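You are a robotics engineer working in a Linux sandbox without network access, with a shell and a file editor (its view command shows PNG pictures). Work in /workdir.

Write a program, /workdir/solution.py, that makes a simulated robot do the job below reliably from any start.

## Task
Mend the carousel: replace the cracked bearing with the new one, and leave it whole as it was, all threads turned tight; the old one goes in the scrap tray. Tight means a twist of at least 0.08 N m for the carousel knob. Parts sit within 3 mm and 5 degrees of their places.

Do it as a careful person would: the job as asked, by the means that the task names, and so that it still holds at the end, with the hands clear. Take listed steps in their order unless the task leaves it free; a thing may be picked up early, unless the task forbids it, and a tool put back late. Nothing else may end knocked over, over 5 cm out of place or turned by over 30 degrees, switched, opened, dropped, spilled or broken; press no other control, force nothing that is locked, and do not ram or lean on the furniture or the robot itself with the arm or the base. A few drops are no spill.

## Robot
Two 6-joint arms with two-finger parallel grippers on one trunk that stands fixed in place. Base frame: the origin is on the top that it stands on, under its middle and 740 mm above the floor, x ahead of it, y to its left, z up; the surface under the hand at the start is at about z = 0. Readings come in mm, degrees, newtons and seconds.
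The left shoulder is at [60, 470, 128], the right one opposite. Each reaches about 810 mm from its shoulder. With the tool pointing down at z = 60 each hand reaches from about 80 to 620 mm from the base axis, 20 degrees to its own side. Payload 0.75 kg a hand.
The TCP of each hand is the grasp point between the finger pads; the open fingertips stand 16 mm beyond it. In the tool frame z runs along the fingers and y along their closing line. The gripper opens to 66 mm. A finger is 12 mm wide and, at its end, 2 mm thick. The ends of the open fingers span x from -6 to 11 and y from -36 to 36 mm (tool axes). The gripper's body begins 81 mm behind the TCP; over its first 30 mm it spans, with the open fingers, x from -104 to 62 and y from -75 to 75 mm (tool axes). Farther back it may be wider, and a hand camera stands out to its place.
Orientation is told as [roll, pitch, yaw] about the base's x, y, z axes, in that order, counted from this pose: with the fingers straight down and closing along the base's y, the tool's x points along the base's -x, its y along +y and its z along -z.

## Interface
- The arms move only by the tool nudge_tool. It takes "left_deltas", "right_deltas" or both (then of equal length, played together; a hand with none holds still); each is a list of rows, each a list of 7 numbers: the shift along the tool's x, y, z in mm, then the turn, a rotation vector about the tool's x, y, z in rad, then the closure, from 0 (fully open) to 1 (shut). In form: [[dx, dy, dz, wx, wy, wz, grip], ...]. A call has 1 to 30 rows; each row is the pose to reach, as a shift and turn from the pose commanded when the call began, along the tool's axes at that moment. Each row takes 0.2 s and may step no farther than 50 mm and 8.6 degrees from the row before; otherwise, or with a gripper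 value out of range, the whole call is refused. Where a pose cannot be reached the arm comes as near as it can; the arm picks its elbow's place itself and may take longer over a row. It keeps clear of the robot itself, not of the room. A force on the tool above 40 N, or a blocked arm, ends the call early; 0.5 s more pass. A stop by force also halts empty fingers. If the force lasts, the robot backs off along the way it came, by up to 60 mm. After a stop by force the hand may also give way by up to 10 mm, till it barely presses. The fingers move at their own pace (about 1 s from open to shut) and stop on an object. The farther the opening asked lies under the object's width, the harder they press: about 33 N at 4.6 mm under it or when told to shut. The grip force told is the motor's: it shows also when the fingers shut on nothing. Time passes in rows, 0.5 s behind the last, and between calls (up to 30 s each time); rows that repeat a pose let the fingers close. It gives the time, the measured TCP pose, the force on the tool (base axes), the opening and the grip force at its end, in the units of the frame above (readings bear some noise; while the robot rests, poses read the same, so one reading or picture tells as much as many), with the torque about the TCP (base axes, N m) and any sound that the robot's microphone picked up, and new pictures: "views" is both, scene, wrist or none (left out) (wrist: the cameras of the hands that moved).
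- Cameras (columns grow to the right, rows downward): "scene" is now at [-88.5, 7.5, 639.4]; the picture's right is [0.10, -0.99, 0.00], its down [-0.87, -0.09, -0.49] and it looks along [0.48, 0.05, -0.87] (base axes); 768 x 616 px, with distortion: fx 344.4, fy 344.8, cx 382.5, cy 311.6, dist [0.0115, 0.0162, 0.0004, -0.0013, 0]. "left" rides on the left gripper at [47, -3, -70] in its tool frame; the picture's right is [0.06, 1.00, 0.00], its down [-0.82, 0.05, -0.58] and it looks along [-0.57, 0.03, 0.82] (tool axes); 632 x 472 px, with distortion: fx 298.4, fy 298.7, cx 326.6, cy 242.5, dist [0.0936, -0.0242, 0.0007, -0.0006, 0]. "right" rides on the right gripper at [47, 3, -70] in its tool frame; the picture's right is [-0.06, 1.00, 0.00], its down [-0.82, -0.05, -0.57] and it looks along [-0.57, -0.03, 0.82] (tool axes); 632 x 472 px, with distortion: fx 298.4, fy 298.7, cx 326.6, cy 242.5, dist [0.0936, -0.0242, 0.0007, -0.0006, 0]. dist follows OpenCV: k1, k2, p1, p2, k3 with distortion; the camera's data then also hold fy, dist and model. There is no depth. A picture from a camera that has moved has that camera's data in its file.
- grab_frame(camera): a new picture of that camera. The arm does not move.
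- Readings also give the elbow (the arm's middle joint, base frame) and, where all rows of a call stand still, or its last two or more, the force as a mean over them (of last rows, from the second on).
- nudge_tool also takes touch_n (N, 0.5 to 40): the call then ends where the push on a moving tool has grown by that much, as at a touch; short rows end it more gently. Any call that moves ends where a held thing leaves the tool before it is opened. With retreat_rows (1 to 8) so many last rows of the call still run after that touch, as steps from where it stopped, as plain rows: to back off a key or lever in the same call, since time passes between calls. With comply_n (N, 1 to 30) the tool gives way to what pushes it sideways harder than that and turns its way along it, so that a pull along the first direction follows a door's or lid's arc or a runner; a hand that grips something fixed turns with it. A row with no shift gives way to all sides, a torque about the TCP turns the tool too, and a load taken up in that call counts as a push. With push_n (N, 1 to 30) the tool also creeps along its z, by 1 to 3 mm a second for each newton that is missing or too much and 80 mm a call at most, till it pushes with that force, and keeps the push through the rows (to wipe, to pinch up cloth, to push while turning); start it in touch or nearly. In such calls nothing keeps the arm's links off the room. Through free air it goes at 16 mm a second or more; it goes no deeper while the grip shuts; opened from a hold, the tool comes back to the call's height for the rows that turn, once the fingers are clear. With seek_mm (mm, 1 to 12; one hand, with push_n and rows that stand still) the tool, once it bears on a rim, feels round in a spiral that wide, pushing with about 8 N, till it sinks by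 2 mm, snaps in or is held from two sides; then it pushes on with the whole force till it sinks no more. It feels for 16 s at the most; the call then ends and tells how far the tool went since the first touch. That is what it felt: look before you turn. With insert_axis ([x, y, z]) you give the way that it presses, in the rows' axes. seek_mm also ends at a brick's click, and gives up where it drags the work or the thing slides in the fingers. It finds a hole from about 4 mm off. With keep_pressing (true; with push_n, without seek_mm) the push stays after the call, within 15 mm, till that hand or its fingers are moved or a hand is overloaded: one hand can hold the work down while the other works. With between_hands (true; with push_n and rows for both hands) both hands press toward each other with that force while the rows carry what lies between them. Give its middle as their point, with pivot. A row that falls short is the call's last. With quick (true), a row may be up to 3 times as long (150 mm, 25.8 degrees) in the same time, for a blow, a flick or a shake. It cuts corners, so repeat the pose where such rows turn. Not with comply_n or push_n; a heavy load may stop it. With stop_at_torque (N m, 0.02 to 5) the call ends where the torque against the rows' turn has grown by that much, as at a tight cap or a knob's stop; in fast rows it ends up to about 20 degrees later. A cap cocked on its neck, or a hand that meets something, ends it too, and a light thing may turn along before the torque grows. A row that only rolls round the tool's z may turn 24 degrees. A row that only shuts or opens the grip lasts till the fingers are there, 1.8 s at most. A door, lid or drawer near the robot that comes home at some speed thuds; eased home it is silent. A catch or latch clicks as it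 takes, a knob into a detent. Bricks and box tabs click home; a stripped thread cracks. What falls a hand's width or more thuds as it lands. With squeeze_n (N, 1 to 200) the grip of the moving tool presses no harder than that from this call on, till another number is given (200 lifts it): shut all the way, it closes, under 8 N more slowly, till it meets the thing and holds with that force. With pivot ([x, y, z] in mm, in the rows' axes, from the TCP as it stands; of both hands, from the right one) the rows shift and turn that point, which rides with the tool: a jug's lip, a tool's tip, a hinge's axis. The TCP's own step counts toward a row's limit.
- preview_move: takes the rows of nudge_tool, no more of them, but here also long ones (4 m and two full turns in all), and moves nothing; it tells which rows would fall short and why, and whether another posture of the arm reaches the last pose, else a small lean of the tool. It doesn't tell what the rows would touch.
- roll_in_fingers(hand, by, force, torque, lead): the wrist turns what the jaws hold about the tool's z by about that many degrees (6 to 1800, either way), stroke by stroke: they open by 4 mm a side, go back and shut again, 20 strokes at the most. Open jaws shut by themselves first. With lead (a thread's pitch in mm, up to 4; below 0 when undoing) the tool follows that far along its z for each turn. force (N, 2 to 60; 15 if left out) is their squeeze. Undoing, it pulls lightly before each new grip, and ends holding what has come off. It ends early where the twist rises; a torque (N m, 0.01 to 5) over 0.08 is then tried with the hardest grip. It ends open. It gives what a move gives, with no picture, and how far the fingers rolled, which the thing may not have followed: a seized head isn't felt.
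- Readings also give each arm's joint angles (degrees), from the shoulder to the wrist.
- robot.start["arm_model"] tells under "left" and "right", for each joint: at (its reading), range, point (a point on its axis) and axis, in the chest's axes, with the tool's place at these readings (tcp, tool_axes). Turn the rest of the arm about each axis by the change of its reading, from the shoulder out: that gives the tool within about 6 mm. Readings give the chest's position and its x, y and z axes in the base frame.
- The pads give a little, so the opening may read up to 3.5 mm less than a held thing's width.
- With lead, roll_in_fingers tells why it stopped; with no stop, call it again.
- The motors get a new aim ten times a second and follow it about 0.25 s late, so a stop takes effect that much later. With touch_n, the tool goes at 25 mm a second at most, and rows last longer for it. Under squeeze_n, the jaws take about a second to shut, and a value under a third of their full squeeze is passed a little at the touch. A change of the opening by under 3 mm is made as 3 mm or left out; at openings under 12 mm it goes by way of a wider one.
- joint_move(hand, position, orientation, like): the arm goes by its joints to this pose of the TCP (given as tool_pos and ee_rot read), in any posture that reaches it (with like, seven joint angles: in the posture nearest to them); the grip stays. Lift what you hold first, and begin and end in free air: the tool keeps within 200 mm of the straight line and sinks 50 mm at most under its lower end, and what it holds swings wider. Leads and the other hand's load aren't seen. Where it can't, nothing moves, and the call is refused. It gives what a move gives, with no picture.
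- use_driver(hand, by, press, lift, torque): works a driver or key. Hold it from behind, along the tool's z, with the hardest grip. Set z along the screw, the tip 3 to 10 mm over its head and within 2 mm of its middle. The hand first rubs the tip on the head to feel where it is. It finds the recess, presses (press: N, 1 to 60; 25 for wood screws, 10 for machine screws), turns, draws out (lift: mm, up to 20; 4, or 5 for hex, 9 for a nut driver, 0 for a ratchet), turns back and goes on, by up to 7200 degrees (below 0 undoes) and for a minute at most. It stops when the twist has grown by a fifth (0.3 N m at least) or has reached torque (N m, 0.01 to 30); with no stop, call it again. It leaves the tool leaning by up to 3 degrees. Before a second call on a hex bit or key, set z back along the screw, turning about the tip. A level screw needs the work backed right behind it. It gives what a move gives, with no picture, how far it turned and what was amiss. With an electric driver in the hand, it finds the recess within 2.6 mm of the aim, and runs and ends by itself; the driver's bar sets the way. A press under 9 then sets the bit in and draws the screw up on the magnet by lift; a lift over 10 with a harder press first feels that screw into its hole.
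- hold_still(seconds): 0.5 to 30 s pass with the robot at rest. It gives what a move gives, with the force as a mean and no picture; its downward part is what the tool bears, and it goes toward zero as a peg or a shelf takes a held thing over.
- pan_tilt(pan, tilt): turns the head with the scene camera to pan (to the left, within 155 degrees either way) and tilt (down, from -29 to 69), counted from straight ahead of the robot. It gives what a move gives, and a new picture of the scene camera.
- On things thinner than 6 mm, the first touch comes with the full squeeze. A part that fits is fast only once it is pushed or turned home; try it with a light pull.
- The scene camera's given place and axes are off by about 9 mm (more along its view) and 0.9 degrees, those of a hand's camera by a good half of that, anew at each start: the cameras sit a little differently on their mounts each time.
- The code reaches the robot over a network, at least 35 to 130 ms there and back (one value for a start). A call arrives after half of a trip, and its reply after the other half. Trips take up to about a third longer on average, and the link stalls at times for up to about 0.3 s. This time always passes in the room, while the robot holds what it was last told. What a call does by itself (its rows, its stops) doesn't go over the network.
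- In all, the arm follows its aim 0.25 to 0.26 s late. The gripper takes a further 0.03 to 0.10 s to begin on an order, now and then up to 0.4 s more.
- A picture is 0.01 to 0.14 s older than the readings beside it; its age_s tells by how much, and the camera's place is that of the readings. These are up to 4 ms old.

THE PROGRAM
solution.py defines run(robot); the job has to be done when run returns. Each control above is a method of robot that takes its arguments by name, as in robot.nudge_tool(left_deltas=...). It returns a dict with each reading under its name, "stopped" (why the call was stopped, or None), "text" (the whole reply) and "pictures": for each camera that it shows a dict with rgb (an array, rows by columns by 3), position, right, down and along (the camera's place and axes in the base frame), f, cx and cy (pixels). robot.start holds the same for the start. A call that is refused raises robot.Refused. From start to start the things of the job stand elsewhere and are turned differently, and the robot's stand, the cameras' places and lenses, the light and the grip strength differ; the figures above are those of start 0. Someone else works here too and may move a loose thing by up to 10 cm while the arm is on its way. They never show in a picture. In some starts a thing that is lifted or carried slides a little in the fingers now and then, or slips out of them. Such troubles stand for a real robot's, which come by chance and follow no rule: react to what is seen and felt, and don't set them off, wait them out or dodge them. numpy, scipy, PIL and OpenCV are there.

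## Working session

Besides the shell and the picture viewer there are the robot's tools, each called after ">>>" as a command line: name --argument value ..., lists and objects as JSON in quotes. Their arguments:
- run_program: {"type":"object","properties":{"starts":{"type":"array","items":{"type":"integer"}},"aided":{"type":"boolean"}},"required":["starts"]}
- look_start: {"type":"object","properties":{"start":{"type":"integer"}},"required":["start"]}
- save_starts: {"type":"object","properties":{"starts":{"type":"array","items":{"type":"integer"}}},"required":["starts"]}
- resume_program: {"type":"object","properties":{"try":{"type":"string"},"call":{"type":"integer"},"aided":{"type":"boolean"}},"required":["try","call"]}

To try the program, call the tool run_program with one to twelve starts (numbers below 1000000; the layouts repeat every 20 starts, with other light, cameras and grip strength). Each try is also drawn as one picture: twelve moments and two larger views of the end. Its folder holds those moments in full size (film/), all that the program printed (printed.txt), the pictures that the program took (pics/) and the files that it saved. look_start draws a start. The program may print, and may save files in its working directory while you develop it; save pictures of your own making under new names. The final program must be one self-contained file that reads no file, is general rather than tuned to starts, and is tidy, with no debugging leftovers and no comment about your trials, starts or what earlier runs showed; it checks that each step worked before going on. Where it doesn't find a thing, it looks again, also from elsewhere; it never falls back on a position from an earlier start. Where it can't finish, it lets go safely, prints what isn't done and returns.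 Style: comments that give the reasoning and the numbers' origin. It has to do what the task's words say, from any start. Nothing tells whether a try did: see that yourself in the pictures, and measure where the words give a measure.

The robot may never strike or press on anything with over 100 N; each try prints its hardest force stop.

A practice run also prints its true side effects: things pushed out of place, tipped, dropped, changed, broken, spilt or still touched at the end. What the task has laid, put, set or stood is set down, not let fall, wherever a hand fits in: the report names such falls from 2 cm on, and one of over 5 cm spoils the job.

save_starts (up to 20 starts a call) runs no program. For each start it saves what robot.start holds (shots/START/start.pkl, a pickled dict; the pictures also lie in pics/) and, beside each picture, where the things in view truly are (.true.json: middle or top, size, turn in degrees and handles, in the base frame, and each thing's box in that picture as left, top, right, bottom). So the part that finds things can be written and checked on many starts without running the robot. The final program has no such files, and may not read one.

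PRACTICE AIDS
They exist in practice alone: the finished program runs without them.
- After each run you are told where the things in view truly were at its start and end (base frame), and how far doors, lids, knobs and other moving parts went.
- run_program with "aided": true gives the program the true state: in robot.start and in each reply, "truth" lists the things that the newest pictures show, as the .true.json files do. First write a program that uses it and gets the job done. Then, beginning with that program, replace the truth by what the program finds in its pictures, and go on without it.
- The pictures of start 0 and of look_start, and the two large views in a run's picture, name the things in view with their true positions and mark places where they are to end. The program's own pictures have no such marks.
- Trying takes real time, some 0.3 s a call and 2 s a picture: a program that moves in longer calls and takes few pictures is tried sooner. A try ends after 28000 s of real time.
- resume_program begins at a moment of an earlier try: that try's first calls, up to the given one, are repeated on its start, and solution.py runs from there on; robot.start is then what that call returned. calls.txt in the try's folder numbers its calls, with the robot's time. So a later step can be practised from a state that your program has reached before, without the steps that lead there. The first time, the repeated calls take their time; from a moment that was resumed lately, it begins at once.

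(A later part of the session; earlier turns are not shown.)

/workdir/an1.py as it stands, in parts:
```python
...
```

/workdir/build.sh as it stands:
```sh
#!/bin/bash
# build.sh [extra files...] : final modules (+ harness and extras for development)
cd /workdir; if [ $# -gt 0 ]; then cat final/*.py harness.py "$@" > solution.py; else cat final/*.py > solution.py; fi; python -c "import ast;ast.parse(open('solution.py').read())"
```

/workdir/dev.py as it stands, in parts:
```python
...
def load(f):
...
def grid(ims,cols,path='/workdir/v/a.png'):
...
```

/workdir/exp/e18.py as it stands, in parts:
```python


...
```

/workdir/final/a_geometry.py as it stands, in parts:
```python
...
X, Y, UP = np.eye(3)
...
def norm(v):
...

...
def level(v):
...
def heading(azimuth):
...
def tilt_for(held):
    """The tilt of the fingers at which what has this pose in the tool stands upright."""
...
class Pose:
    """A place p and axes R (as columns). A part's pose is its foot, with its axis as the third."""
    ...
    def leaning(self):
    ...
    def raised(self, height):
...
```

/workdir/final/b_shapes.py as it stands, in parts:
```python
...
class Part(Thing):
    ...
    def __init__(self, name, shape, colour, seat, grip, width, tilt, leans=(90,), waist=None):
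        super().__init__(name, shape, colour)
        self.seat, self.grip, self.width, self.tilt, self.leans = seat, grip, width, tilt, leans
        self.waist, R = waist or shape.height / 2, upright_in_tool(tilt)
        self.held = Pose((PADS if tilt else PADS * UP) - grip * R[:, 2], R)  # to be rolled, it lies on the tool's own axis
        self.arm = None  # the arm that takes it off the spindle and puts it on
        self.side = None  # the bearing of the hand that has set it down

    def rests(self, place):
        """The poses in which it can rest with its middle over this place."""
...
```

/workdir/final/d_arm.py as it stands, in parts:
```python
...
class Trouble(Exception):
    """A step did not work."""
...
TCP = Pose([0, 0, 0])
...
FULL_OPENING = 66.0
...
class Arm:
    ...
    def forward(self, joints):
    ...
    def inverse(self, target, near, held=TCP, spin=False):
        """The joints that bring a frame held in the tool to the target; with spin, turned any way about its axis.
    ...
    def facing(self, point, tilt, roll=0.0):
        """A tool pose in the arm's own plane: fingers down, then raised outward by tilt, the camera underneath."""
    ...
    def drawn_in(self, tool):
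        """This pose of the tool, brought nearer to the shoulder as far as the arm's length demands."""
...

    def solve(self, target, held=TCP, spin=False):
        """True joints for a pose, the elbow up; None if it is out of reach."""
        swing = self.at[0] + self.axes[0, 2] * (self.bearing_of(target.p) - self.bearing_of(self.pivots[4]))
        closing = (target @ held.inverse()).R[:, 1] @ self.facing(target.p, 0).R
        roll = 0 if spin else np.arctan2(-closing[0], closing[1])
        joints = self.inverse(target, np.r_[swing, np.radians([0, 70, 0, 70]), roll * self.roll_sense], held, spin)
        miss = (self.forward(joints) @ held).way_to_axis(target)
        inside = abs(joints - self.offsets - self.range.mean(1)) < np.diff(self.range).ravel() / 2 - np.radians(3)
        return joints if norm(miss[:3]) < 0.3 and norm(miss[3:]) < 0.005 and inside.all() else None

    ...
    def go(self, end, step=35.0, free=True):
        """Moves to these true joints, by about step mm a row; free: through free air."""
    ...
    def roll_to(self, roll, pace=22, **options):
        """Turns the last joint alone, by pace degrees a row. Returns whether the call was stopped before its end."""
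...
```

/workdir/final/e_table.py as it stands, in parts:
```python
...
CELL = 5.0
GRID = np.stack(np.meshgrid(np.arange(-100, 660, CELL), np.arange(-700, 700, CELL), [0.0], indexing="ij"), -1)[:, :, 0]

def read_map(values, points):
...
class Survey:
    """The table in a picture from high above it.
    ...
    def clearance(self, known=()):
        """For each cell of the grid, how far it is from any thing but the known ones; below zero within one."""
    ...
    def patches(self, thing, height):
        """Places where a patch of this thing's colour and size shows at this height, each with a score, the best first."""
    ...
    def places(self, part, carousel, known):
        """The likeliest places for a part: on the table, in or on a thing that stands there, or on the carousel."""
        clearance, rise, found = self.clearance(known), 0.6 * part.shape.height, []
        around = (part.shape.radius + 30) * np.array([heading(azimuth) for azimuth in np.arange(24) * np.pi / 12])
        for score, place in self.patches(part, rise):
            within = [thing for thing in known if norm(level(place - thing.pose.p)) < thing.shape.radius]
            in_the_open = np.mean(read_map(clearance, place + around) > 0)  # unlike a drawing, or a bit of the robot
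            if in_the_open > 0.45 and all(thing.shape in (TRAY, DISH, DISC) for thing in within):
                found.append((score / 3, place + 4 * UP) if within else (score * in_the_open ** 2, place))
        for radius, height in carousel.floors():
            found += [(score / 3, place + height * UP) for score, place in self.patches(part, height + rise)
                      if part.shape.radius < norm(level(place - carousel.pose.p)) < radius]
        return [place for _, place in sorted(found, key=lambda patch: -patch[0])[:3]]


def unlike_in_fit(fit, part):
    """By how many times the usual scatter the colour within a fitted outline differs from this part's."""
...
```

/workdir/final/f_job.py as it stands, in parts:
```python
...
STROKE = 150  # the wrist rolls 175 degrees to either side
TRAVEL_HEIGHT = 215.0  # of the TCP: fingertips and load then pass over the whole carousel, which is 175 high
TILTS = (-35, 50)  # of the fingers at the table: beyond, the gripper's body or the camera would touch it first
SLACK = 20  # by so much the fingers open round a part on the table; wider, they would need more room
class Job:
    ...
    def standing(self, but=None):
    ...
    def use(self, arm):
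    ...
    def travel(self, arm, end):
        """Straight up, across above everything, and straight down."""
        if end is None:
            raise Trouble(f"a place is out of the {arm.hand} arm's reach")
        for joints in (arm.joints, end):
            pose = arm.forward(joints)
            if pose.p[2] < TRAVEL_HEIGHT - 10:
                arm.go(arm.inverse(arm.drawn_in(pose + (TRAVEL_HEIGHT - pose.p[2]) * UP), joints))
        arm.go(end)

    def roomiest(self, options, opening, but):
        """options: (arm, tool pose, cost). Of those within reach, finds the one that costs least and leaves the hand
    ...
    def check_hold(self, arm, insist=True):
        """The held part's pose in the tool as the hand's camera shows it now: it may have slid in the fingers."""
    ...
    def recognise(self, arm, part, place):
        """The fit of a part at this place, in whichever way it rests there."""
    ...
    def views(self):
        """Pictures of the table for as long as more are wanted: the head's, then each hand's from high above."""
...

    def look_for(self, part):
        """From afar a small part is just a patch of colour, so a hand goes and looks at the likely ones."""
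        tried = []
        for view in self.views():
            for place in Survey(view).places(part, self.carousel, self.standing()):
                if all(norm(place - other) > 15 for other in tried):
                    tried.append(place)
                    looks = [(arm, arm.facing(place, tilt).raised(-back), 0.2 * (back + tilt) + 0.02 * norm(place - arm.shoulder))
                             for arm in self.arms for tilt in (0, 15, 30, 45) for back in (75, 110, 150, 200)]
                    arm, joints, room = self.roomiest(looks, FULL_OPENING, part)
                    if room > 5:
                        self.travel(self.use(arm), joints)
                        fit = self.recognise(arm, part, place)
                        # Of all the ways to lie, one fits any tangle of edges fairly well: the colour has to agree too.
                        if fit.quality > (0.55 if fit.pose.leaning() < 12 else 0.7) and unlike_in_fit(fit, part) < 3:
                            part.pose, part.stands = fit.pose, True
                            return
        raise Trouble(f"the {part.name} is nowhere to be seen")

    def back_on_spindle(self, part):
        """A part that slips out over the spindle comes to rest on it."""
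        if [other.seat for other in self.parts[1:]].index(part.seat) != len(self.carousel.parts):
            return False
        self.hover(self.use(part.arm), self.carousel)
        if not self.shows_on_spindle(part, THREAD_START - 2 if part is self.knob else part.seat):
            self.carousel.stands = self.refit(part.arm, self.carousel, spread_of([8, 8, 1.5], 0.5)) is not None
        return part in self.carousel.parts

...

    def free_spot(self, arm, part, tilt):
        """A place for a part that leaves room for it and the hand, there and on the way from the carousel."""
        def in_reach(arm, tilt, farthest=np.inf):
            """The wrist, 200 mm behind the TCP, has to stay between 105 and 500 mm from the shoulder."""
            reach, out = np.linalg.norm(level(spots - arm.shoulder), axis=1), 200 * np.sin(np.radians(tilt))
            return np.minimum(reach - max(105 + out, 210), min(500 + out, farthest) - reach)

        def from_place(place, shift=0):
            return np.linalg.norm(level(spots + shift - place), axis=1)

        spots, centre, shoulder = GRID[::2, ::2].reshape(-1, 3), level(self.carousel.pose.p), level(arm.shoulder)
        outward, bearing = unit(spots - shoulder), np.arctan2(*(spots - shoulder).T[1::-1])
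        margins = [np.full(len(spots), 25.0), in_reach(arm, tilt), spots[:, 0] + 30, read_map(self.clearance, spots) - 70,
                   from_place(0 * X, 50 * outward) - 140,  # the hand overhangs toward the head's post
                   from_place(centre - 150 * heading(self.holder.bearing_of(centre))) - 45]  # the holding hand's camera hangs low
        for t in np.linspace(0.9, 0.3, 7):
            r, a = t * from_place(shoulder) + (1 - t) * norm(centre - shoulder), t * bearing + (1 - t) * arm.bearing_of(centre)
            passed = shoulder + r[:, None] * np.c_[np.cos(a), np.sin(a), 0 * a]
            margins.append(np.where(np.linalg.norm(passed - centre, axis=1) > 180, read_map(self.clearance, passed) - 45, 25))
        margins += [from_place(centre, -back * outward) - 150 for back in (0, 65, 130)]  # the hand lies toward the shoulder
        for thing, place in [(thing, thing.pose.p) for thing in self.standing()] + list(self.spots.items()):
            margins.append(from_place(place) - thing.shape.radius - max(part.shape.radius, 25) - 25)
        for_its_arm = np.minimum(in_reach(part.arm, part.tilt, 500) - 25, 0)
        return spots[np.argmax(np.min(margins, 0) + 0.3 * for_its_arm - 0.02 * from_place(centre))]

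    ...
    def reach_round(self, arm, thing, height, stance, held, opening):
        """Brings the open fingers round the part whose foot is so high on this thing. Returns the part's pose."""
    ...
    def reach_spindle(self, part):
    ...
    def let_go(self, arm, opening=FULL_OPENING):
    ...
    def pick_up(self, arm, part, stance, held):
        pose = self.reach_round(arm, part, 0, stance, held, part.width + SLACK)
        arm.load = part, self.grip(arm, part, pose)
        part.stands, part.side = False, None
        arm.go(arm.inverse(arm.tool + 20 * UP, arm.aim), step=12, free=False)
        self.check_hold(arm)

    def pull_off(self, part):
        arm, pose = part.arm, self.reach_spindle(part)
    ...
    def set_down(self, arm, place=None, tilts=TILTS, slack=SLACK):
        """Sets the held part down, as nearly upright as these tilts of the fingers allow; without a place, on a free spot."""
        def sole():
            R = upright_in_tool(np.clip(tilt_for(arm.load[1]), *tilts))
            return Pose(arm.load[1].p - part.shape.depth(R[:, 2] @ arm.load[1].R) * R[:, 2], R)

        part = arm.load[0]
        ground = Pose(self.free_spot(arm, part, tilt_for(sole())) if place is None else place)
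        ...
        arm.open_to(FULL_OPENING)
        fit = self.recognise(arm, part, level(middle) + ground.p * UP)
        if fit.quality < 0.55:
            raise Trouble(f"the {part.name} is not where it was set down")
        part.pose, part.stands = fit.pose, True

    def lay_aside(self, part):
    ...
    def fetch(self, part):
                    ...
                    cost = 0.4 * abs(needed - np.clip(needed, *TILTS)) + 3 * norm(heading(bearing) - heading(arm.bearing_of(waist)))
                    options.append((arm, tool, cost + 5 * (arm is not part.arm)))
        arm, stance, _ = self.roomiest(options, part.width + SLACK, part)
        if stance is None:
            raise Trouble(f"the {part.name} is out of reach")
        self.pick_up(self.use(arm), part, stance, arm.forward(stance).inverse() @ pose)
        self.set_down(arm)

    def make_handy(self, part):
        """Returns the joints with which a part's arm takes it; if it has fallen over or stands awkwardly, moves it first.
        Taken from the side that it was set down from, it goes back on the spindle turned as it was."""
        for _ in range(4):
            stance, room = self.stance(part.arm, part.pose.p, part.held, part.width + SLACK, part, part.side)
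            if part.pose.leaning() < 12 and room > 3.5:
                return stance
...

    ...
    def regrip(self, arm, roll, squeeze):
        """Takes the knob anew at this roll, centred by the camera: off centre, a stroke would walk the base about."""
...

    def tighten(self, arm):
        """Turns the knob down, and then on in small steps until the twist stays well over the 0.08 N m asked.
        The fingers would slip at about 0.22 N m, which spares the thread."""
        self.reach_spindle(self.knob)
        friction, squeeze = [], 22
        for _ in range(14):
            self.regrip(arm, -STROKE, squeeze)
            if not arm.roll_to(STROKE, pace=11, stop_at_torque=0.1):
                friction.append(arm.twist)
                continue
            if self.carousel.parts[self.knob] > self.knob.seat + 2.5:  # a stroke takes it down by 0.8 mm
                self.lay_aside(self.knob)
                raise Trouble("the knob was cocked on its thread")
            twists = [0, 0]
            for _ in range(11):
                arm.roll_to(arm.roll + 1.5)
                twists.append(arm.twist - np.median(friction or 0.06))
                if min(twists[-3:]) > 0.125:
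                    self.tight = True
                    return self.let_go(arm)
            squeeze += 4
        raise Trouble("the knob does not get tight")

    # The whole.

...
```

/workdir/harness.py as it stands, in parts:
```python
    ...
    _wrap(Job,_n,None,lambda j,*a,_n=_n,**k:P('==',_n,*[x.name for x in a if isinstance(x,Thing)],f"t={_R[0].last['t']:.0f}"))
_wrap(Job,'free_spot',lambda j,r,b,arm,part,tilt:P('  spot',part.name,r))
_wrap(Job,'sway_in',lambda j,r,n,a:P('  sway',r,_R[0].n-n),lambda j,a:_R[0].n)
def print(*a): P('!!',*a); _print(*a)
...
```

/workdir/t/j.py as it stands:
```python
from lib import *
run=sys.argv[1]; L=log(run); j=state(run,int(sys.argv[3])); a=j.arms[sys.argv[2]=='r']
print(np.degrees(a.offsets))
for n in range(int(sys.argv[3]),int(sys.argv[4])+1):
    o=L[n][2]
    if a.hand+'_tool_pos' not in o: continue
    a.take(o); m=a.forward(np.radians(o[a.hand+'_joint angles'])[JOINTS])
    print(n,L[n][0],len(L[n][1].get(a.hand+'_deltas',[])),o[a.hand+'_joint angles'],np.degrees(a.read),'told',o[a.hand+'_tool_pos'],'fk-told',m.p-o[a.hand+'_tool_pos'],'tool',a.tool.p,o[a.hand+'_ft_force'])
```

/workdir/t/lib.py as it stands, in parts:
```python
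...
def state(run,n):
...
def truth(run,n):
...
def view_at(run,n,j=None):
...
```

```bash
cd /workdir; python - <<'E'
p='final/f_job.py'; s=open(p).read()
def rep(a,b):
    global s
    assert s.count(a)==1,a
    s=s.replace(a,b)
rep('''            pose = arm.forward(joints)
            if pose.p[2] < TRAVEL_HEIGHT - 10:
                arm.go(arm.inverse(arm.drawn_in(pose + (TRAVEL_HEIGHT - pose.p[2]) * UP), joints))
''','''            if arm.forward(joints).p[2] < TRAVEL_HEIGHT - 10:
                arm.go(arm.lifted(joints, TRAVEL_HEIGHT))
''')
old=s[s.index('    def look_for(self'):s.index('    def back_on_spindle')]
rep(old,'''    def shows_at(self, part, place):
        """Sends a hand to look from above whether a part is at this place, and notes how it rests there."""
        looks = [(arm, arm.facing(place, tilt).raised(-back), 0.2 * (back + tilt) + 0.02 * norm(place - arm.shoulder))
                 for arm in self.arms for tilt in (0, 15, 30, 45) for back in (75, 110, 150, 200)]
        arm, joints, room = self.roomiest(looks, FULL_OPENING, part)
        if room > 5:
            self.travel(self.use(arm), joints)
            fit = self.recognise(arm, part, place)
            # Of all the ways to lie, one fits any tangle of edges fairly well: the colour has to agree too.
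            if fit.quality > (0.55 if fit.pose.leaning() < 25 else 0.7) and unlike_in_fit(fit, part) < 3:
                part.pose, part.stands = fit.pose, True
        return part.stands

    def look_for(self, part):
        """From afar a small part is just a patch of colour, so a hand goes and looks at the likely ones."""
        tried = []
        for view in self.views():
            for place in Survey(view).places(part, self.carousel, self.standing()):
                if sum(norm(place - other) < 15 for other in tried) < 2:
                    tried.append(place)
                    if self.shows_at(part, place):
                        return
        raise Trouble(f"the {part.name} is nowhere to be seen")

''')
rep('''    def free_spot(self, arm, part, tilt):
        """A place for a part that leaves room for it and the hand, there and on the way from the carousel."""''',
'''    def free_spot(self, arm, part, *tilts):
        """A place for a part that leaves room for it and for the hand at these tilts, also on the way from the carousel."""''')
rep('''np.full(len(spots), 25.0), in_reach(arm, tilt), spots[:, 0] + 30,''','''np.full(len(spots), 25.0), spots[:, 0] + 30,''')
rep('''        for t in np.linspace(0.9, 0.3, 7):
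''','''        margins += [in_reach(arm, tilt) for tilt in tilts]
        for t in np.linspace(0.9, 0.3, 7):
''')
rep('''        for_its_arm =''','''        for ahead in (70, 140) if min(tilts) < -10 else ():  # leaning outward, the overhang comes down beyond the part
            margins.append(read_map(self.clearance, spots + ahead * outward) - 60)
            margins += [from_place(thing.pose.p, ahead * outward) - thing.shape.radius - 60 for thing in self.standing()]
        for_its_arm =''')
rep('''        pose = self.reach_round(arm, part, 0, stance, held, part.width + SLACK)
''','''        part.tries.append(arm.forward(stance).R)
        pose = self.reach_round(arm, part, 0, stance, held, part.width + SLACK)
''')
rep('''        arm.go(arm.inverse(arm.tool + 20 * UP, arm.aim), step=12, free=False)
        self.check_hold(arm)
''','''        arm.go(arm.inverse(arm.tool + 20 * UP, arm.aim), step=12, free=False)
        self.check_hold(arm)
        part.tries.clear()
''')
rep('''        fit = self.recognise(arm, part, level(middle) + ground.p * UP)
        if fit.quality < 0.55:
            raise Trouble(f"the {part.name} is not where it was set down")
        part.pose, part.stands = fit.pose, True
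''','''        place = level(middle) + ground.p * UP
        fit = self.recognise(arm, part, place)
        # From here, a part that lies would be seen end on, and so could be taken to lie the other way round.
        part.pose, part.stands = fit.pose, fit.quality > 0.55 and fit.pose.leaning() < 12
        if not (part.stands or self.shows_at(part, place)):
            raise Trouble(f"the {part.name} is not where it was set down")
''')
rep('''                    options.append((arm, tool, cost + 5 * (arm is not part.arm)))
''','''                    cost += 5 * (arm is not part.arm) + 10 * sum(norm(R - failed) < 0.2 for failed in part.tries)
                    options.append((arm, tool, cost))
''')
rep('''        self.pick_up(self.use(arm), part, stance, arm.forward(stance).inverse() @ pose)
        self.set_down(arm)
''','''        self.pick_up(self.use(arm), part, stance, arm.forward(stance).inverse() @ pose)
        needed = tilt_for(arm.load[1])
        if abs(needed - np.clip(needed, *TILTS)) < 16:
            return self.set_down(arm)
        tilt = np.clip(needed - 90 * np.sign(needed), *TILTS)  # set down aslant it would tumble away, so it goes on its side
        self.set_down(arm, self.free_spot(arm, part, *TILTS), tilts=(tilt, tilt))
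''')
rep('''            if part.pose.leaning() < 12 and room > 3.5:''','''            if part.pose.leaning() < 12 and room > 3.5 and len(part.tries) < 3:''')
old=s[s.index('    def tighten(self'):s.index('    # The whole.')]
rep(old,'''    def tighten(self, arm):
        """Turns the knob down, and then on by single degrees, each of which adds at most 0.17 N m, until the twist is
        well over the 0.08 N m asked. The light grip slips at 0.2 to 0.5 N m, which spares the thread."""
        self.reach_spindle(self.knob)
        friction, squeeze = [], 22
        for _ in range(14):
            self.regrip(arm, -STROKE, squeeze)
            if not arm.roll_to(STROKE, pace=7, stop_at_torque=0.1):
                friction.append(arm.twist)
                continue
            if self.carousel.parts[self.knob] > self.knob.seat + 2.5:  # a stroke takes it down by 0.8 mm
                self.lay_aside(self.knob)
                raise Trouble("the knob was cocked on its thread")
            twists = [0]
            while len(twists) < 18 and twists[-1] < 0.22:
                arm.roll_to(arm.roll + 1)
                twists.append(arm.twist - np.median(friction or 0.06))
            if twists[-1] >= 0.22 or np.median(twists[-5:]) > 0.12:
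                self.tight = True
                return self.let_go(arm)
            squeeze += 4
        raise Trouble("the knob does not get tight")

''')
open(p,'w').write(s)
p='final/d_arm.py'; s=open(p).read()
rep('''    def solve(self, target''','''    def lifted(self, joints, height):
        """Joints that have the TCP at this height above where these have it, and the tool turned alike if the wrist allows."""
        tool = self.forward(joints)
        high = self.inverse(self.drawn_in(Pose(level(tool.p) + height * UP, tool.R)), joints)
        eased = np.r_[high[:4], min(high[4], self.range[4, 1] - np.radians(12)), high[5]]
        return self.inverse(Pose(self.forward(high).p, self.forward(eased).R), high)

    def solve(self, target''')
open(p,'w').write(s)
p='final/b_shapes.py'; s=open(p).read()
rep('''        self.side = None  # the bearing of the hand that has set it down
''','''        self.side = None  # the bearing of the hand that has set it down
        self.tries = []  # the tool's axes at the tries to pick it up that have failed
''')
open(p,'w').write(s)
p='final/e_table.py'; s=open(p).read()
rep('np.arange(-100, 660, CELL), np.arange(-700, 700, CELL)','np.arange(-100, 720, CELL), np.arange(-750, 750, CELL)')
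rep('in_the_open > 0.45','in_the_open > 0.3')
open(p,'w').write(s)
E
cat > t/k47.py <<'E'
from lib import *
run='029_start47'
for n in (151,152,153):
    j,h,v=view_at(run,n); j.carousel.parts.pop(j.knob,None); S=Survey(v)
    print(n,[(round(float(s),2),p.round()) for s,p in S.patches(j.knob,15)[:6]],S.places(j.knob,j.carousel,j.standing()))
    c=S.clearance(j.standing()); print([round(float(np.mean(read_map(c,np.array([644,400,0.])+r*np.array([heading(a) for a in np.arange(24)*np.pi/12]))>0)),2) for r in (30,43)])
j,h,v=view_at(run,151); c=Survey(v).clearance(j.standing()); cv2.imwrite('v/a.png',cv2.resize(np.uint8(np.clip(128+c*2,0,255))[::-1,::-1],None,fx=3,fy=3))
E
./py t/k47.py
```

```text
151 [(0.26, array([645., 405.,   0.])), (0.12, array([ 520., -670.,    0.])), (0.11, array([ 430., -670.,    0.])), (0.1, array([ 470., -670.,    0.])), (0.1, array([ 620., -670.,    0.])), (0.09, array([ 665., -670.,    0.]))] [array([645., 405.,   0.])]
[0.21, 0.46]
152 [(0.3, array([650., 405.,   0.]))] [array([650., 405.,   0.])]
[0.29, 0.46]
153 [(0.2, array([640., 400.,   0.])), (0.09, array([ 520., -675.,    0.])), (0.09, array([715.,  75.,   0.])), (0.09, array([ 430., -675.,    0.])), (0.08, array([ 470., -675.,    0.])), (0.07, array([ 615., -675.,    0.]))] []
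[0.0, 0.21]
```

```bash
cd /workdir; sed -i "s/_wrap(Job,'free_spot',lambda j,r,b,arm,part,tilt:/_wrap(Job,'free_spot',lambda j,r,b,arm,part,*tilt:/" harness.py; ./build.sh exp/e18.py
```

```text
(no output)
```

>>> run_program --starts '[47,52,53,55,56,57,58,59]' --aided true

```text
start 47: the program ran to its end; ended at 2050 s after 1183 calls; force stops 0; side effects: ec worn was dropped, not set down; ec wheel was dropped, not set down; ec knob was dropped, not set down; picture: runs/030_start47/film.png
truly, at the start (base frame, mm): new bearing middle [220.0, -125.0, 8.0], turned -8.0 degrees; ring dish middle [300.0, 150.0, 63.0], turned -90.0 degrees; earring disc middle [300.0, 150.0, 124.0], turned -90.0 degrees; walnut collar middle [300.0, 150.0, 142.0], turned -90.0 degrees; carousel knob middle [300.0, 150.0, 162.0], turned -90.0 degrees; scrap top [330.0, -55.0, 4.0], turned -68.0 degrees; scrap tray middle [330.0, -55.0, 15.0], turned -68.0 degrees; marble carousel base middle [300.0, 150.0, 79.0], turned -90.0 degrees; leaflet middle [606.0, 104.0, 133.0], turned -89.0 degrees
truly, at the end (base frame, mm): ring dish middle [300.0, 153.0, 63.0], turned -94.0 degrees; earring disc middle [300.0, 153.0, 124.0], turned -96.0 degrees; walnut collar middle [301.0, 153.0, 142.0], turned -98.0 degrees; carousel knob middle [300.0, 153.0, 162.0], turned -19.0 degrees; cracked bearing middle [292.0, -23.0, 21.0], turned 20.0 degrees; scrap top [331.0, -56.0, 4.0], turned -68.0 degrees; marble carousel base middle [300.0, 153.0, 79.0], turned -90.0 degrees; ball of yarn middle [640.0, -410.0, 39.0], turned -78.0 degrees
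Trouble: the held thing left the tool (injected).
Trouble: the held thing left the tool (injected).
Trouble: the held thing left the tool (injected).
Trouble: the earring disc is nowhere to be seen.
Trouble: the held thing left the tool (injected).
The carousel is mended, and the cracked bearing is in the scrap tray.

start 52: the program ran to its end; ended at 567 s after 286 calls; force stops 0; side effects: ec knob on the floor; picture: runs/030_start52/film.png
truly, at the start (base frame, mm): new bearing middle [201.0, -47.0, 8.0], turned 62.0 degrees; ring dish middle [250.0, 150.0, 63.0], turned -90.0 degrees; earring disc middle [250.0, 150.0, 124.0], turned -90.0 degrees; walnut collar middle [250.0, 150.0, 142.0], turned -90.0 degrees; carousel knob middle [250.0, 150.0, 162.0], turned -90.0 degrees; scrap top [364.0, -131.0, 4.0], turned -57.0 degrees; marble carousel base middle [250.0, 150.0, 79.0], turned -90.0 degrees; leaflet middle [556.0, 134.0, 133.0], turned -89.0 degrees; ball of yarn middle [590.0, -410.0, 39.0], turned -78.0 degrees
truly, at the end (base frame, mm): new bearing middle [201.0, -47.0, 8.0], turned 62.0 degrees; ring dish middle [250.0, 151.0, 63.0], turned -90.0 degrees; earring disc middle [250.0, 151.0, 124.0], turned -90.0 degrees; walnut collar middle [250.0, 151.0, 142.0], turned -90.0 degrees; scrap top [364.0, -131.0, 4.0], turned -57.0 degrees; ball of yarn middle [590.0, -410.0, 39.0], turned -78.0 degrees; marble carousel base middle [250.0, 151.0, 79.0], turned -90.0 degrees
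Trouble: the held thing left the tool (injected).
Trouble: the carousel knob is nowhere to be seen.
Trouble: the carousel knob is nowhere to be seen.
Trouble: the carousel knob is nowhere to be seen.
Trouble: the carousel knob is nowhere to be seen.
Trouble: the carousel knob is nowhere to be seen.
Not done: the cracked bearing is not in the scrap tray; the new bearing is not on the carousel; the carousel knob is not on the carousel; the knob is not turned tight on the mended carousel.

start 53: the program ran to its end; ended at 1408 s after 870 calls; force stops 0; side effects: none; picture: runs/030_start53/film.png
truly, at the start (base frame, mm): new bearing middle [329.0, -137.0, 8.0], turned -89.0 degrees; ring dish middle [300.0, 150.0, 63.0], turned -90.0 degrees; earring disc middle [300.0, 150.0, 124.0], turned -90.0 degrees; walnut collar middle [300.0, 150.0, 142.0], turned -90.0 degrees; carousel knob middle [300.0, 150.0, 162.0], turned -90.0 degrees; scrap top [290.0, -26.0, 4.0], turned -53.0 degrees; scrap tray middle [290.0, -26.0, 15.0], turned -53.0 degrees; marble carousel base middle [300.0, 150.0, 79.0], turned -90.0 degrees; leaflet middle [592.0, 188.0, 133.0], turned -84.0 degrees
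truly, at the end (base frame, mm): ring dish middle [301.0, 148.0, 63.0], turned -96.0 degrees; earring disc middle [301.0, 148.0, 124.0], turned -91.0 degrees; walnut collar middle [300.0, 149.0, 142.0], turned -93.0 degrees; carousel knob middle [300.0, 148.0, 162.0], turned 142.0 degrees; cracked bearing middle [291.0, -20.0, 12.0], turned -101.0 degrees; scrap top [291.0, -24.0, 4.0], turned -53.0 degrees; marble carousel base middle [300.0, 148.0, 79.0], turned -91.0 degrees; ball of yarn middle [640.0, -410.0, 39.0], turned -78.0 degrees
Trouble: the held thing left the tool (injected).
Trouble: the held thing left the tool (injected).
Trouble: the held thing left the tool (injected).
Trouble: the held thing left the tool (injected).
The carousel is mended, and the cracked bearing is in the scrap tray.

start 55: the program ran to its end; ended at 1436 s after 842 calls; force stops 1, the hardest at 40 N; side effects: none; picture: runs/030_start55/film.png
truly, at the start (base frame, mm): new bearing middle [180.0, 54.0, 8.0], turned 144.0 degrees; ring dish middle [300.0, 150.0, 63.0], turned -90.0 degrees; earring disc middle [300.0, 150.0, 124.0], turned -90.0 degrees; walnut collar middle [300.0, 150.0, 142.0], turned -90.0 degrees; carousel knob middle [300.0, 150.0, 162.0], turned -90.0 degrees; scrap top [206.0, -100.0, 4.0], turned -56.0 degrees; scrap tray middle [206.0, -100.0, 15.0], turned -56.0 degrees; leaflet middle [501.0, 28.0, 133.0], turned -90.0 degrees; marble carousel base middle [300.0, 150.0, 79.0], turned -90.0 degrees
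truly, at the end (base frame, mm): ring dish middle [300.0, 150.0, 63.0], turned -90.0 degrees; earring disc middle [300.0, 150.0, 124.0], turned -93.0 degrees; walnut collar middle [301.0, 150.0, 142.0], turned -25.0 degrees; carousel knob middle [300.0, 150.0, 162.0], turned -75.0 degrees; cracked bearing middle [209.0, -96.0, 12.0], turned -116.0 degrees; scrap top [208.0, -98.0, 4.0], turned -56.0 degrees; marble carousel base middle [300.0, 150.0, 79.0], turned -90.0 degrees; ball of yarn middle [640.0, -410.0, 39.0], turned -78.0 degrees
Trouble: the left arm was stopped: stopped in row 7 (left hand): the force on the tool passed its limit at 40 N (the readings are from after the stop); the commanded pose is now the measured one.
Trouble: the held thing left the tool (injected).
Trouble: the held thing left the tool (injected).
Trouble: the held thing left the tool (injected).
Trouble: the held thing left the tool (injected).
The carousel is mended, and the cracked bearing is in the scrap tray.

start 56: the program ran to its end; ended at 1085 s after 624 calls; force stops 0; side effects: none; picture: runs/030_start56/film.png
truly, at the start (base frame, mm): new bearing middle [144.0, -10.0, 8.0], turned -45.0 degrees; ring dish middle [150.0, 150.0, 63.0], turned -90.0 degrees; earring disc middle [150.0, 150.0, 124.0], turned -90.0 degrees; walnut collar middle [150.0, 150.0, 142.0], turned -90.0 degrees; carousel knob middle [150.0, 150.0, 162.0], turned -90.0 degrees; scrap top [158.0, -139.0, 4.0], turned -80.0 degrees; ball of yarn middle [490.0, -410.0, 39.0], turned -78.0 degrees; leaflet middle [417.0, 164.0, 133.0], turned -93.0 degrees; thread spool middle [490.0, 690.0, 22.0], turned -90.0 degrees; thread spool middle [490.0, 750.0, 22.0],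 turned -90.0 degrees
truly, at the end (base frame, mm): ring dish middle [151.0, 150.0, 63.0], turned -90.0 degrees; spacer sleeve middle [-29.0, 86.0, 17.0], turned -126.0 degrees; earring disc middle [236.0, 310.0, 12.0], turned -57.0 degrees; walnut collar middle [277.0, 433.0, 6.0], turned -24.0 degrees; carousel knob middle [265.0, 223.0, 13.0], turned 18.0 degrees; cracked bearing middle [161.0, -138.0, 12.0], turned -131.0 degrees; scrap top [158.0, -136.0, 4.0], turned -80.0 degrees; ball of yarn middle [490.0, -410.0, 39.0], turned -78.0 degrees; leaflet middle [417.0, 164.0, 133.0], turned -93.0 degrees; thread spool middle [490.0, 690.0, 22.0], turned -90.0 degrees; thread spool middle [490.0, 750.0, 22.0], turned -90.0 degrees
Trouble: the held thing left the tool (injected).
Trouble: the held thing left the tool (injected).
Trouble: the spacer sleeve is not where it was.
Trouble: the left arm fell short of a pose.
Trouble: the left arm fell short of a pose.
Trouble: the left arm fell short of a pose.
Trouble: the left arm fell short of a pose.
Trouble: the left arm fell short of a pose.
Not done: the spacer sleeve is not on the carousel; the earring disc is not on the carousel; the walnut collar is not on the carousel; the carousel knob is not on the carousel; the knob is not turned tight on the mended carousel.

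start 57: the program ran to its end; ended at 1385 s after 820 calls; force stops 0; side effects: none; picture: runs/030_start57/film.png
truly, at the start (base frame, mm): new bearing middle [165.0, -66.0, 8.0], turned -59.0 degrees; ring dish middle [200.0, 100.0, 63.0], turned -90.0 degrees; earring disc middle [200.0, 100.0, 124.0], turned -90.0 degrees; walnut collar middle [200.0, 100.0, 142.0], turned -90.0 degrees; carousel knob middle [200.0, 100.0, 162.0], turned -90.0 degrees; scrap top [280.0, -106.0, 4.0], turned -90.0 degrees; scrap tray middle [280.0, -106.0, 15.0], turned -90.0 degrees; leaflet middle [460.0, -19.0, 133.0], turned -87.0 degrees; marble carousel base middle [200.0, 100.0, 79.0], turned -90.0 degrees
truly, at the end (base frame, mm): ring dish middle [201.0, 101.0, 63.0], turned -86.0 degrees; earring disc middle [200.0, 100.0, 124.0], turned -89.0 degrees; walnut collar middle [201.0, 101.0, 142.0], turned -87.0 degrees; carousel knob middle [200.0, 101.0, 162.0], turned -36.0 degrees; cracked bearing middle [287.0, -105.0, 12.0], turned -146.0 degrees; scrap top [281.0, -105.0, 4.0], turned -90.0 degrees; ball of yarn middle [540.0, -460.0, 39.0], turned -78.0 degrees; thread spool middle [540.0, 640.0, 22.0], turned -90.0 degrees; thread spool middle [540.0, 700.0, 22.0], turned -90.0 degrees
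Trouble: the held thing left the tool (injected).
Trouble: the held thing left the tool (injected).
Trouble: the held thing left the tool (injected).
Trouble: the ring dish is not where it was.
The carousel is mended, and the cracked bearing is in the scrap tray.

start 58: the program ran to its end; ended at 1742 s after 993 calls; force stops 0; side effects: none; picture: runs/030_start58/film.png
truly, at the start (base frame, mm): new bearing middle [259.0, -68.0, 8.0], turned -65.0 degrees; ring dish middle [300.0, 50.0, 63.0], turned -90.0 degrees; earring disc middle [300.0, 50.0, 124.0], turned -90.0 degrees; walnut collar middle [300.0, 50.0, 142.0], turned -90.0 degrees; carousel knob middle [300.0, 50.0, 162.0], turned -90.0 degrees; scrap top [350.0, -210.0, 4.0], turned -109.0 degrees; marble carousel base middle [300.0, 50.0, 79.0], turned -90.0 degrees; scrap tray middle [350.0, -210.0, 15.0], turned -109.0 degrees; leaflet middle [582.0, -41.0, 133.0], turned -86.0 degrees
truly, at the end (base frame, mm): ring dish middle [299.0, 52.0, 63.0], turned -93.0 degrees; earring disc middle [299.0, 53.0, 124.0], turned -90.0 degrees; walnut collar middle [300.0, 52.0, 142.0], turned -96.0 degrees; carousel knob middle [299.0, 52.0, 162.0], turned -78.0 degrees; cracked bearing middle [358.0, -208.0, 12.0], turned -161.0 degrees; scrap top [352.0, -209.0, 4.0], turned -109.0 degrees; scrap tray middle [352.0, -209.0, 15.0], turned -109.0 degrees; ball of yarn middle [640.0, -510.0, 39.0], turned -78.0 degrees
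Trouble: the held thing left the tool (injected).
Trouble: the held thing left the tool (injected).
Trouble: the held thing left the tool (injected).
Trouble: the spacer sleeve is not where it was.
Trouble: the held thing left the tool (injected).
The carousel is mended, and the cracked bearing is in the scrap tray.

start 59: the program ran to its end; ended at 1540 s after 937 calls; force stops 0; side effects: ec knob on the floor; picture: runs/030_start59/film.png
truly, at the start (base frame, mm): new bearing middle [375.0, -28.0, 8.0], turned 131.0 degrees; ring dish middle [300.0, 100.0, 63.0], turned -90.0 degrees; earring disc middle [300.0, 100.0, 124.0], turned -90.0 degrees; walnut collar middle [300.0, 100.0, 142.0], turned -90.0 degrees; carousel knob middle [300.0, 100.0, 162.0], turned -90.0 degrees; scrap top [376.0, -130.0, 4.0], turned 167.0 degrees; marble carousel base middle [300.0, 100.0, 79.0], turned -90.0 degrees; scrap tray middle [376.0, -130.0, 15.0], turned 167.0 degrees; leaflet middle [574.0, 85.0, 133.0], turned -86.0 degrees
truly, at the end (base frame, mm): ring dish middle [300.0, 100.0, 63.0], turned -91.0 degrees; earring disc middle [300.0, 99.0, 124.0], turned -90.0 degrees; walnut collar middle [300.0, 99.0, 142.0], turned -91.0 degrees; cracked bearing middle [376.0, -131.0, 12.0], turned -76.0 degrees; scrap top [377.0, -129.0, 4.0], turned 167.0 degrees; ball of yarn middle [640.0, -460.0, 39.0], turned -78.0 degrees
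Trouble: the held thing left the tool (injected).
Trouble: the held thing left the tool (injected).
Trouble: the held thing left the tool (injected).
Trouble: the held thing left the tool (injected).
Trouble: the carousel knob is nowhere to be seen.
Trouble: the carousel knob is nowhere to be seen.
Trouble: the carousel knob is nowhere to be seen.
Trouble: the carousel knob is nowhere to be seen.
Trouble: the carousel knob is nowhere to be seen.
Not done: the carousel knob is not on the carousel; the knob is not turned tight on the mended carousel.
```

```bash
cd /workdir; n=$(grep -n "was stopped" runs/030_start55/dev.txt | head -1 | cut -d: -f1); sed -n "$((n-12)),$((n+8))p" runs/030_start55/dev.txt | cut -c1-200; python t/sum.py 030 | grep -E "calls|sway False"; ls runs/030_start55/film runs/030_start55/pics | head -40
```

```text
27   cal right q=0.83 [295.93 153.36   0.  ] cost 6.2 [ 0.59 -0.01 -0.31  0.05 -0.89  1.78] [([300.0, 150.0, 79.0], -90.0, 0, 27)]
29   cal right q=0.84 [295.78 153.25   0.  ] cost 7.0 [ 0.59 -0.02 -0.29  0.28 -0.87  1.93] [([300.0, 150.0, 79.0], -90.0, 0, 29)]
31   cal right q=0.85 [295.54 153.06   0.  ] cost 7.2 [ 0.6  -0.04 -0.29  0.29 -0.77  1.93] [([300.0, 150.0, 79.0], -90.0, 0, 31)]
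32 == back_on_spindle new bearing t=85
32 == locate scrap tray t=85
33   find scrap tray (np.float64(0.81), array([200.55, -94.46,   1.16]), array([-0.  ,  0.01,  1.  ])) [([206.0, -100.0, 15.0], -56.0, 0, 31)]
34 == look_for new bearing t=87
35   places new bearing [[180.0, 55.0, 0.0], [500.0, 245.0, 0.0], [425.0, 85.0, 0.0]] [([180.0, 54.0, 8.0], 144.0, 0, 35)]
35   room l 12.0 [74. 19. 93. -0. 67. -0.] tilt 0
38   recog l new bearing q=0.03 s=0.01 col=2.9 [193.4   57.32  18.29] at [180.  55.   0.] lean 90 [([129.0, 98.0, 8.0], 142.0, 0, 38)]
38   room l 12.0 [27. 19. 97. -0. 50. -0.] tilt 15
41    [stop] stopped in row 7 (left hand): the force on the tool passed its limit at 40 N (the readings are from after the stop); the commanded pose is now the measured one
41 !! Trouble: the left arm was stopped: stopped in row 7 (left hand): the force on the tool passed its limit at 40 N (the readings are from after the stop); the commanded pose is now the measured one
41 == clear_hands t=106
50 == back_on_spindle new bearing t=117
51 == look_for new bearing t=118
52   places new bearing [[130.0, 100.0, 0.0], [475.0, 190.0, 0.0], [430.0, -160.0, 0.0]] [([129.0, 98.0, 8.0], 142.0, 0, 52)]
52   room l 12.0 [ 79.  10. 108.  -0.  63.  -0.] tilt 0
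55   recog l new bearing q=0.87 s=0.84 col=0.8 [124.7  100.43   7.7 ] at [130. 100.   0.] lean 1 [([129.0, 98.0, 8.0], 142.0, 0, 55)]
58   spot ring dish [390. 320.   0.]
58   spot earring disc [130. 230.   0.]
030_start47 calls 1183 min q cal 0.73 sight [0.12, 0.14] height [0.12, 0.14] hold [0.62, 0.67] loose [22.0] sways 14 twist [0.26, 0.26, 0.33]
      409   sway False 2
      435   sway False 2
030_start52 calls 286 min q cal 0.71 sight [0.7, 0.71] height [0.19, 0.2] hold [0.94] loose [] sways 0 twist [-0.06, 0.07, 0.0]
030_start53 calls 870 min q cal 0.81 sight [0.52, 0.63] height [0.19, 0.25] hold [0.65, 0.7] loose [20.0] sways 3 twist [0.22, 0.2, 0.27]
030_start55 calls 842 min q cal 0.78 sight [0.65, 0.65] height [0.26, 0.31] hold [0.61, 0.66] loose [18.0] sways 0 twist [0.24, 0.2, 0.32]
030_start56 calls 624 min q cal 0.77 sight [0.16, 0.65] height [0.21, 0.22] hold [0.67, 0.69] loose [18.0] sways 1 twist [-0.05, 0.03, -0.07]
030_start57 calls 820 min q cal 0.74 sight [0.02, 0.14] height [0.14, 0.2] hold [0.64, 0.68] loose [24.0] sways 2 twist [0.24, 0.28, 0.3]
030_start58 calls 993 min q cal 0.76 sight [0.05, 0.52] height [0.15, 0.2] hold [0.71, 0.72] loose [20.0] sways 0 twist [0.25, 0.25, 0.3]
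030_start59 calls 937 min q cal 0.78 sight [0.19, 0.56] height [0.19, 0.21] hold [0.7, 0.72] loose [16.0] sways 0 twist [-0.03, 0.08, -0.05]
runs/030_start55/film:
00_0s.png
01_40s.png
02_106s.png
03_153s.png
04_306s.png
05_404s.png
06_511s.png
07_612s.png
08_841s.png
09_1037s.png
10_1338s.png
11_1436s.png

runs/030_start55/pics:
000_left.json
000_left.png
000_right.json
000_right.png
000_scene.json
000_scene.png
006_left.json
006_left.png
007_right.json
007_right.png
008_scene.json
008_scene.png
009_scene.json
009_scene.png
011_left.json
011_left.png
014_left.json
014_left.png
016_left.json
016_left.png
019_left.json
019_left.png
023_left.json
023_left.png
028_left.json
```

```bash
cd /workdir; ./py t/j.py 030_start55 l 38 49 | cut -c1-260; cat > t/v55.py <<'E'
from lib import *
j,h,v=view_at('030_start55',34,state('030_start55',60)); j.new.stands=False; j.carousel.parts={p:p.seat for p in [j.old]+j.above}
c=Survey(v).clearance(j.standing()); im=cv2.applyColorMap(np.uint8(np.clip(128+c*2,0,255)),cv2.COLORMAP_JET)[::-1,::-1]
grid([cv2.imread('runs/030_start55/film/02_106s.png'),v.rgb[:,:,::-1],cv2.resize(im,None,fx=2.5,fy=2.5)],2)
print(read_map(c,np.array([[500,245,0.],[425,85,0]])), truth('030_start55',34)['leaflet'])
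E
./py t/v55.py
```

```text
[ 0.42  0.3  -0.39 -1.95  2.54 -3.73]
38 nudge_tool 1 [73.5, 19.4, 0.0, 93.5, 2.0, 64.7, 3.3] [73.58 19.47 93.4   1.91 64.75  3.32] told [179.0, 45.5, 75.0] fk-told [0.22 0.36 0.08] tool [179.9   53.1   74.37] [0.7, -0.1, 1.3]
39 nudge_tool 8 [73.6, 14.7, 0.0, 73.5, 1.6, 90.0, 3.0] [73.63 14.7  73.51  1.6  89.95  3.09] told [178.8, 46.4, 213.0] fk-told [0.16 0.18 0.03] tool [180.31  54.27 212.62] [-0.7, 0.4, -2.0]
40 nudge_tool 18 [26.7, 12.3, 0.0, 78.4, 1.9, 72.0, 3.8] [26.74 12.25 78.43  1.88 71.97  3.91] told [487.3, 248.0, 214.5] fk-told [ 0.19  0.18 -0.21] tool [482.63 253.75 211.88] [3.3, -1.4, 1.0]
41 nudge_tool 8 [26.6, 14.4, 0.0, 92.1, 2.0, 54.9, 3.7] [26.7  14.44 92.12  1.89 54.9   3.81] told [489.8, 248.0, 129.0] fk-told [0.33 0.47 0.47] tool [484.83 252.86 126.15] [1.1, 1.1, -3.0]
42 nudge_tool 1 [26.6, 13.3, 0.0, 91.5, 2.0, 55.1, 3.8] [26.7  13.29 91.55  1.92 55.01  3.83] told [491.7, 247.0, 142.2] fk-told [0.22 0.56 0.07] tool [486.79 251.82 139.15] [0.4, -0.2, -2.2]
43 nudge_tool 1 [26.6, 13.2, 0.0, 91.5, 2.1, 55.1, 3.8] [26.68 13.24 91.49  2.   55.01  3.87] told [491.9, 246.8, 143.0] fk-told [-0.13  0.51  0.13] tool [486.99 251.61 139.93] [1.0, -0.2, -1.4]
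44 nudge_tool 4 [26.6, 7.5, 0.0, 88.0, 2.3, 61.7, 3.7] [26.62  7.46 88.05  2.36 61.7   3.66] told [480.7, 251.3, 205.1] fk-told [ 0.38  0.19 -0.05] tool [476.1  256.48 201.79] [0.3, 0.3, -1.8]
45 nudge_tool 2 [26.6, 6.1, 0.0, 85.2, 2.8, 64.5, 3.2] [26.63  6.19 85.15  2.8  64.56  3.18] told [479.1, 250.2, 230.8] fk-told [-0.    0.33  0.53] tool [474.61 255.48 227.29] [0.8, -0.5, -1.6]
46 nudge_tool 15 [-2.4, -25.0, 0.0, 99.7, 3.5, 100.6, 2.2] [ -2.4  -24.98  99.71   3.53 100.61   2.21] told [293.3, 467.9, 305.5] fk-told [-0.02  0.09  0.1 ] tool [286.02 472.69 305.53] [2.2, -0.9, 1.6]
47 joint_move 0 [-0.8, -22.9, 0.0, 99.8, 1.9, 101.9, 3.1] [ -0.76 -22.88  99.82   1.88 101.9    3.09] told [294.7, 466.9, 295.8] fk-told [-0.    0.11  0.22] tool [287.56 471.81 296.49] [-1.8, 1.0, -2.6]
48 nudge_tool 1 [-0.8, -22.8, 0.0, 99.8, 1.8, 101.9, 3.1] [ -0.76 -22.86  99.81   1.88 101.9    3.09] told [294.8, 466.9, 295.8] fk-told [ 0.19  0.45 -0.2 ] tool [287.66 471.81 296.49] [-2.5, 1.4, -2.2]
49 joint_move 0 [-0.7, -22.8, 0.0, 99.7, 1.8, 101.9, 3.1] [ -0.67 -22.83  99.77   1.78 101.92   3.16] told [294.9, 466.9, 295.9] fk-told [0.31 0.05 0.21] tool [287.77 471.82 296.6 ] [-2.3, 0.3, -1.5]
[-5. -5.] {'name': 'leaflet', 'centre': [501.0, 28.0, 133.0], 'size': [420.0, 193.0, 265.0], 'yaw': -90.0, 'tilt': 0, 'foot_top_z': [0.0, 265.0], 'n': 31}
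```

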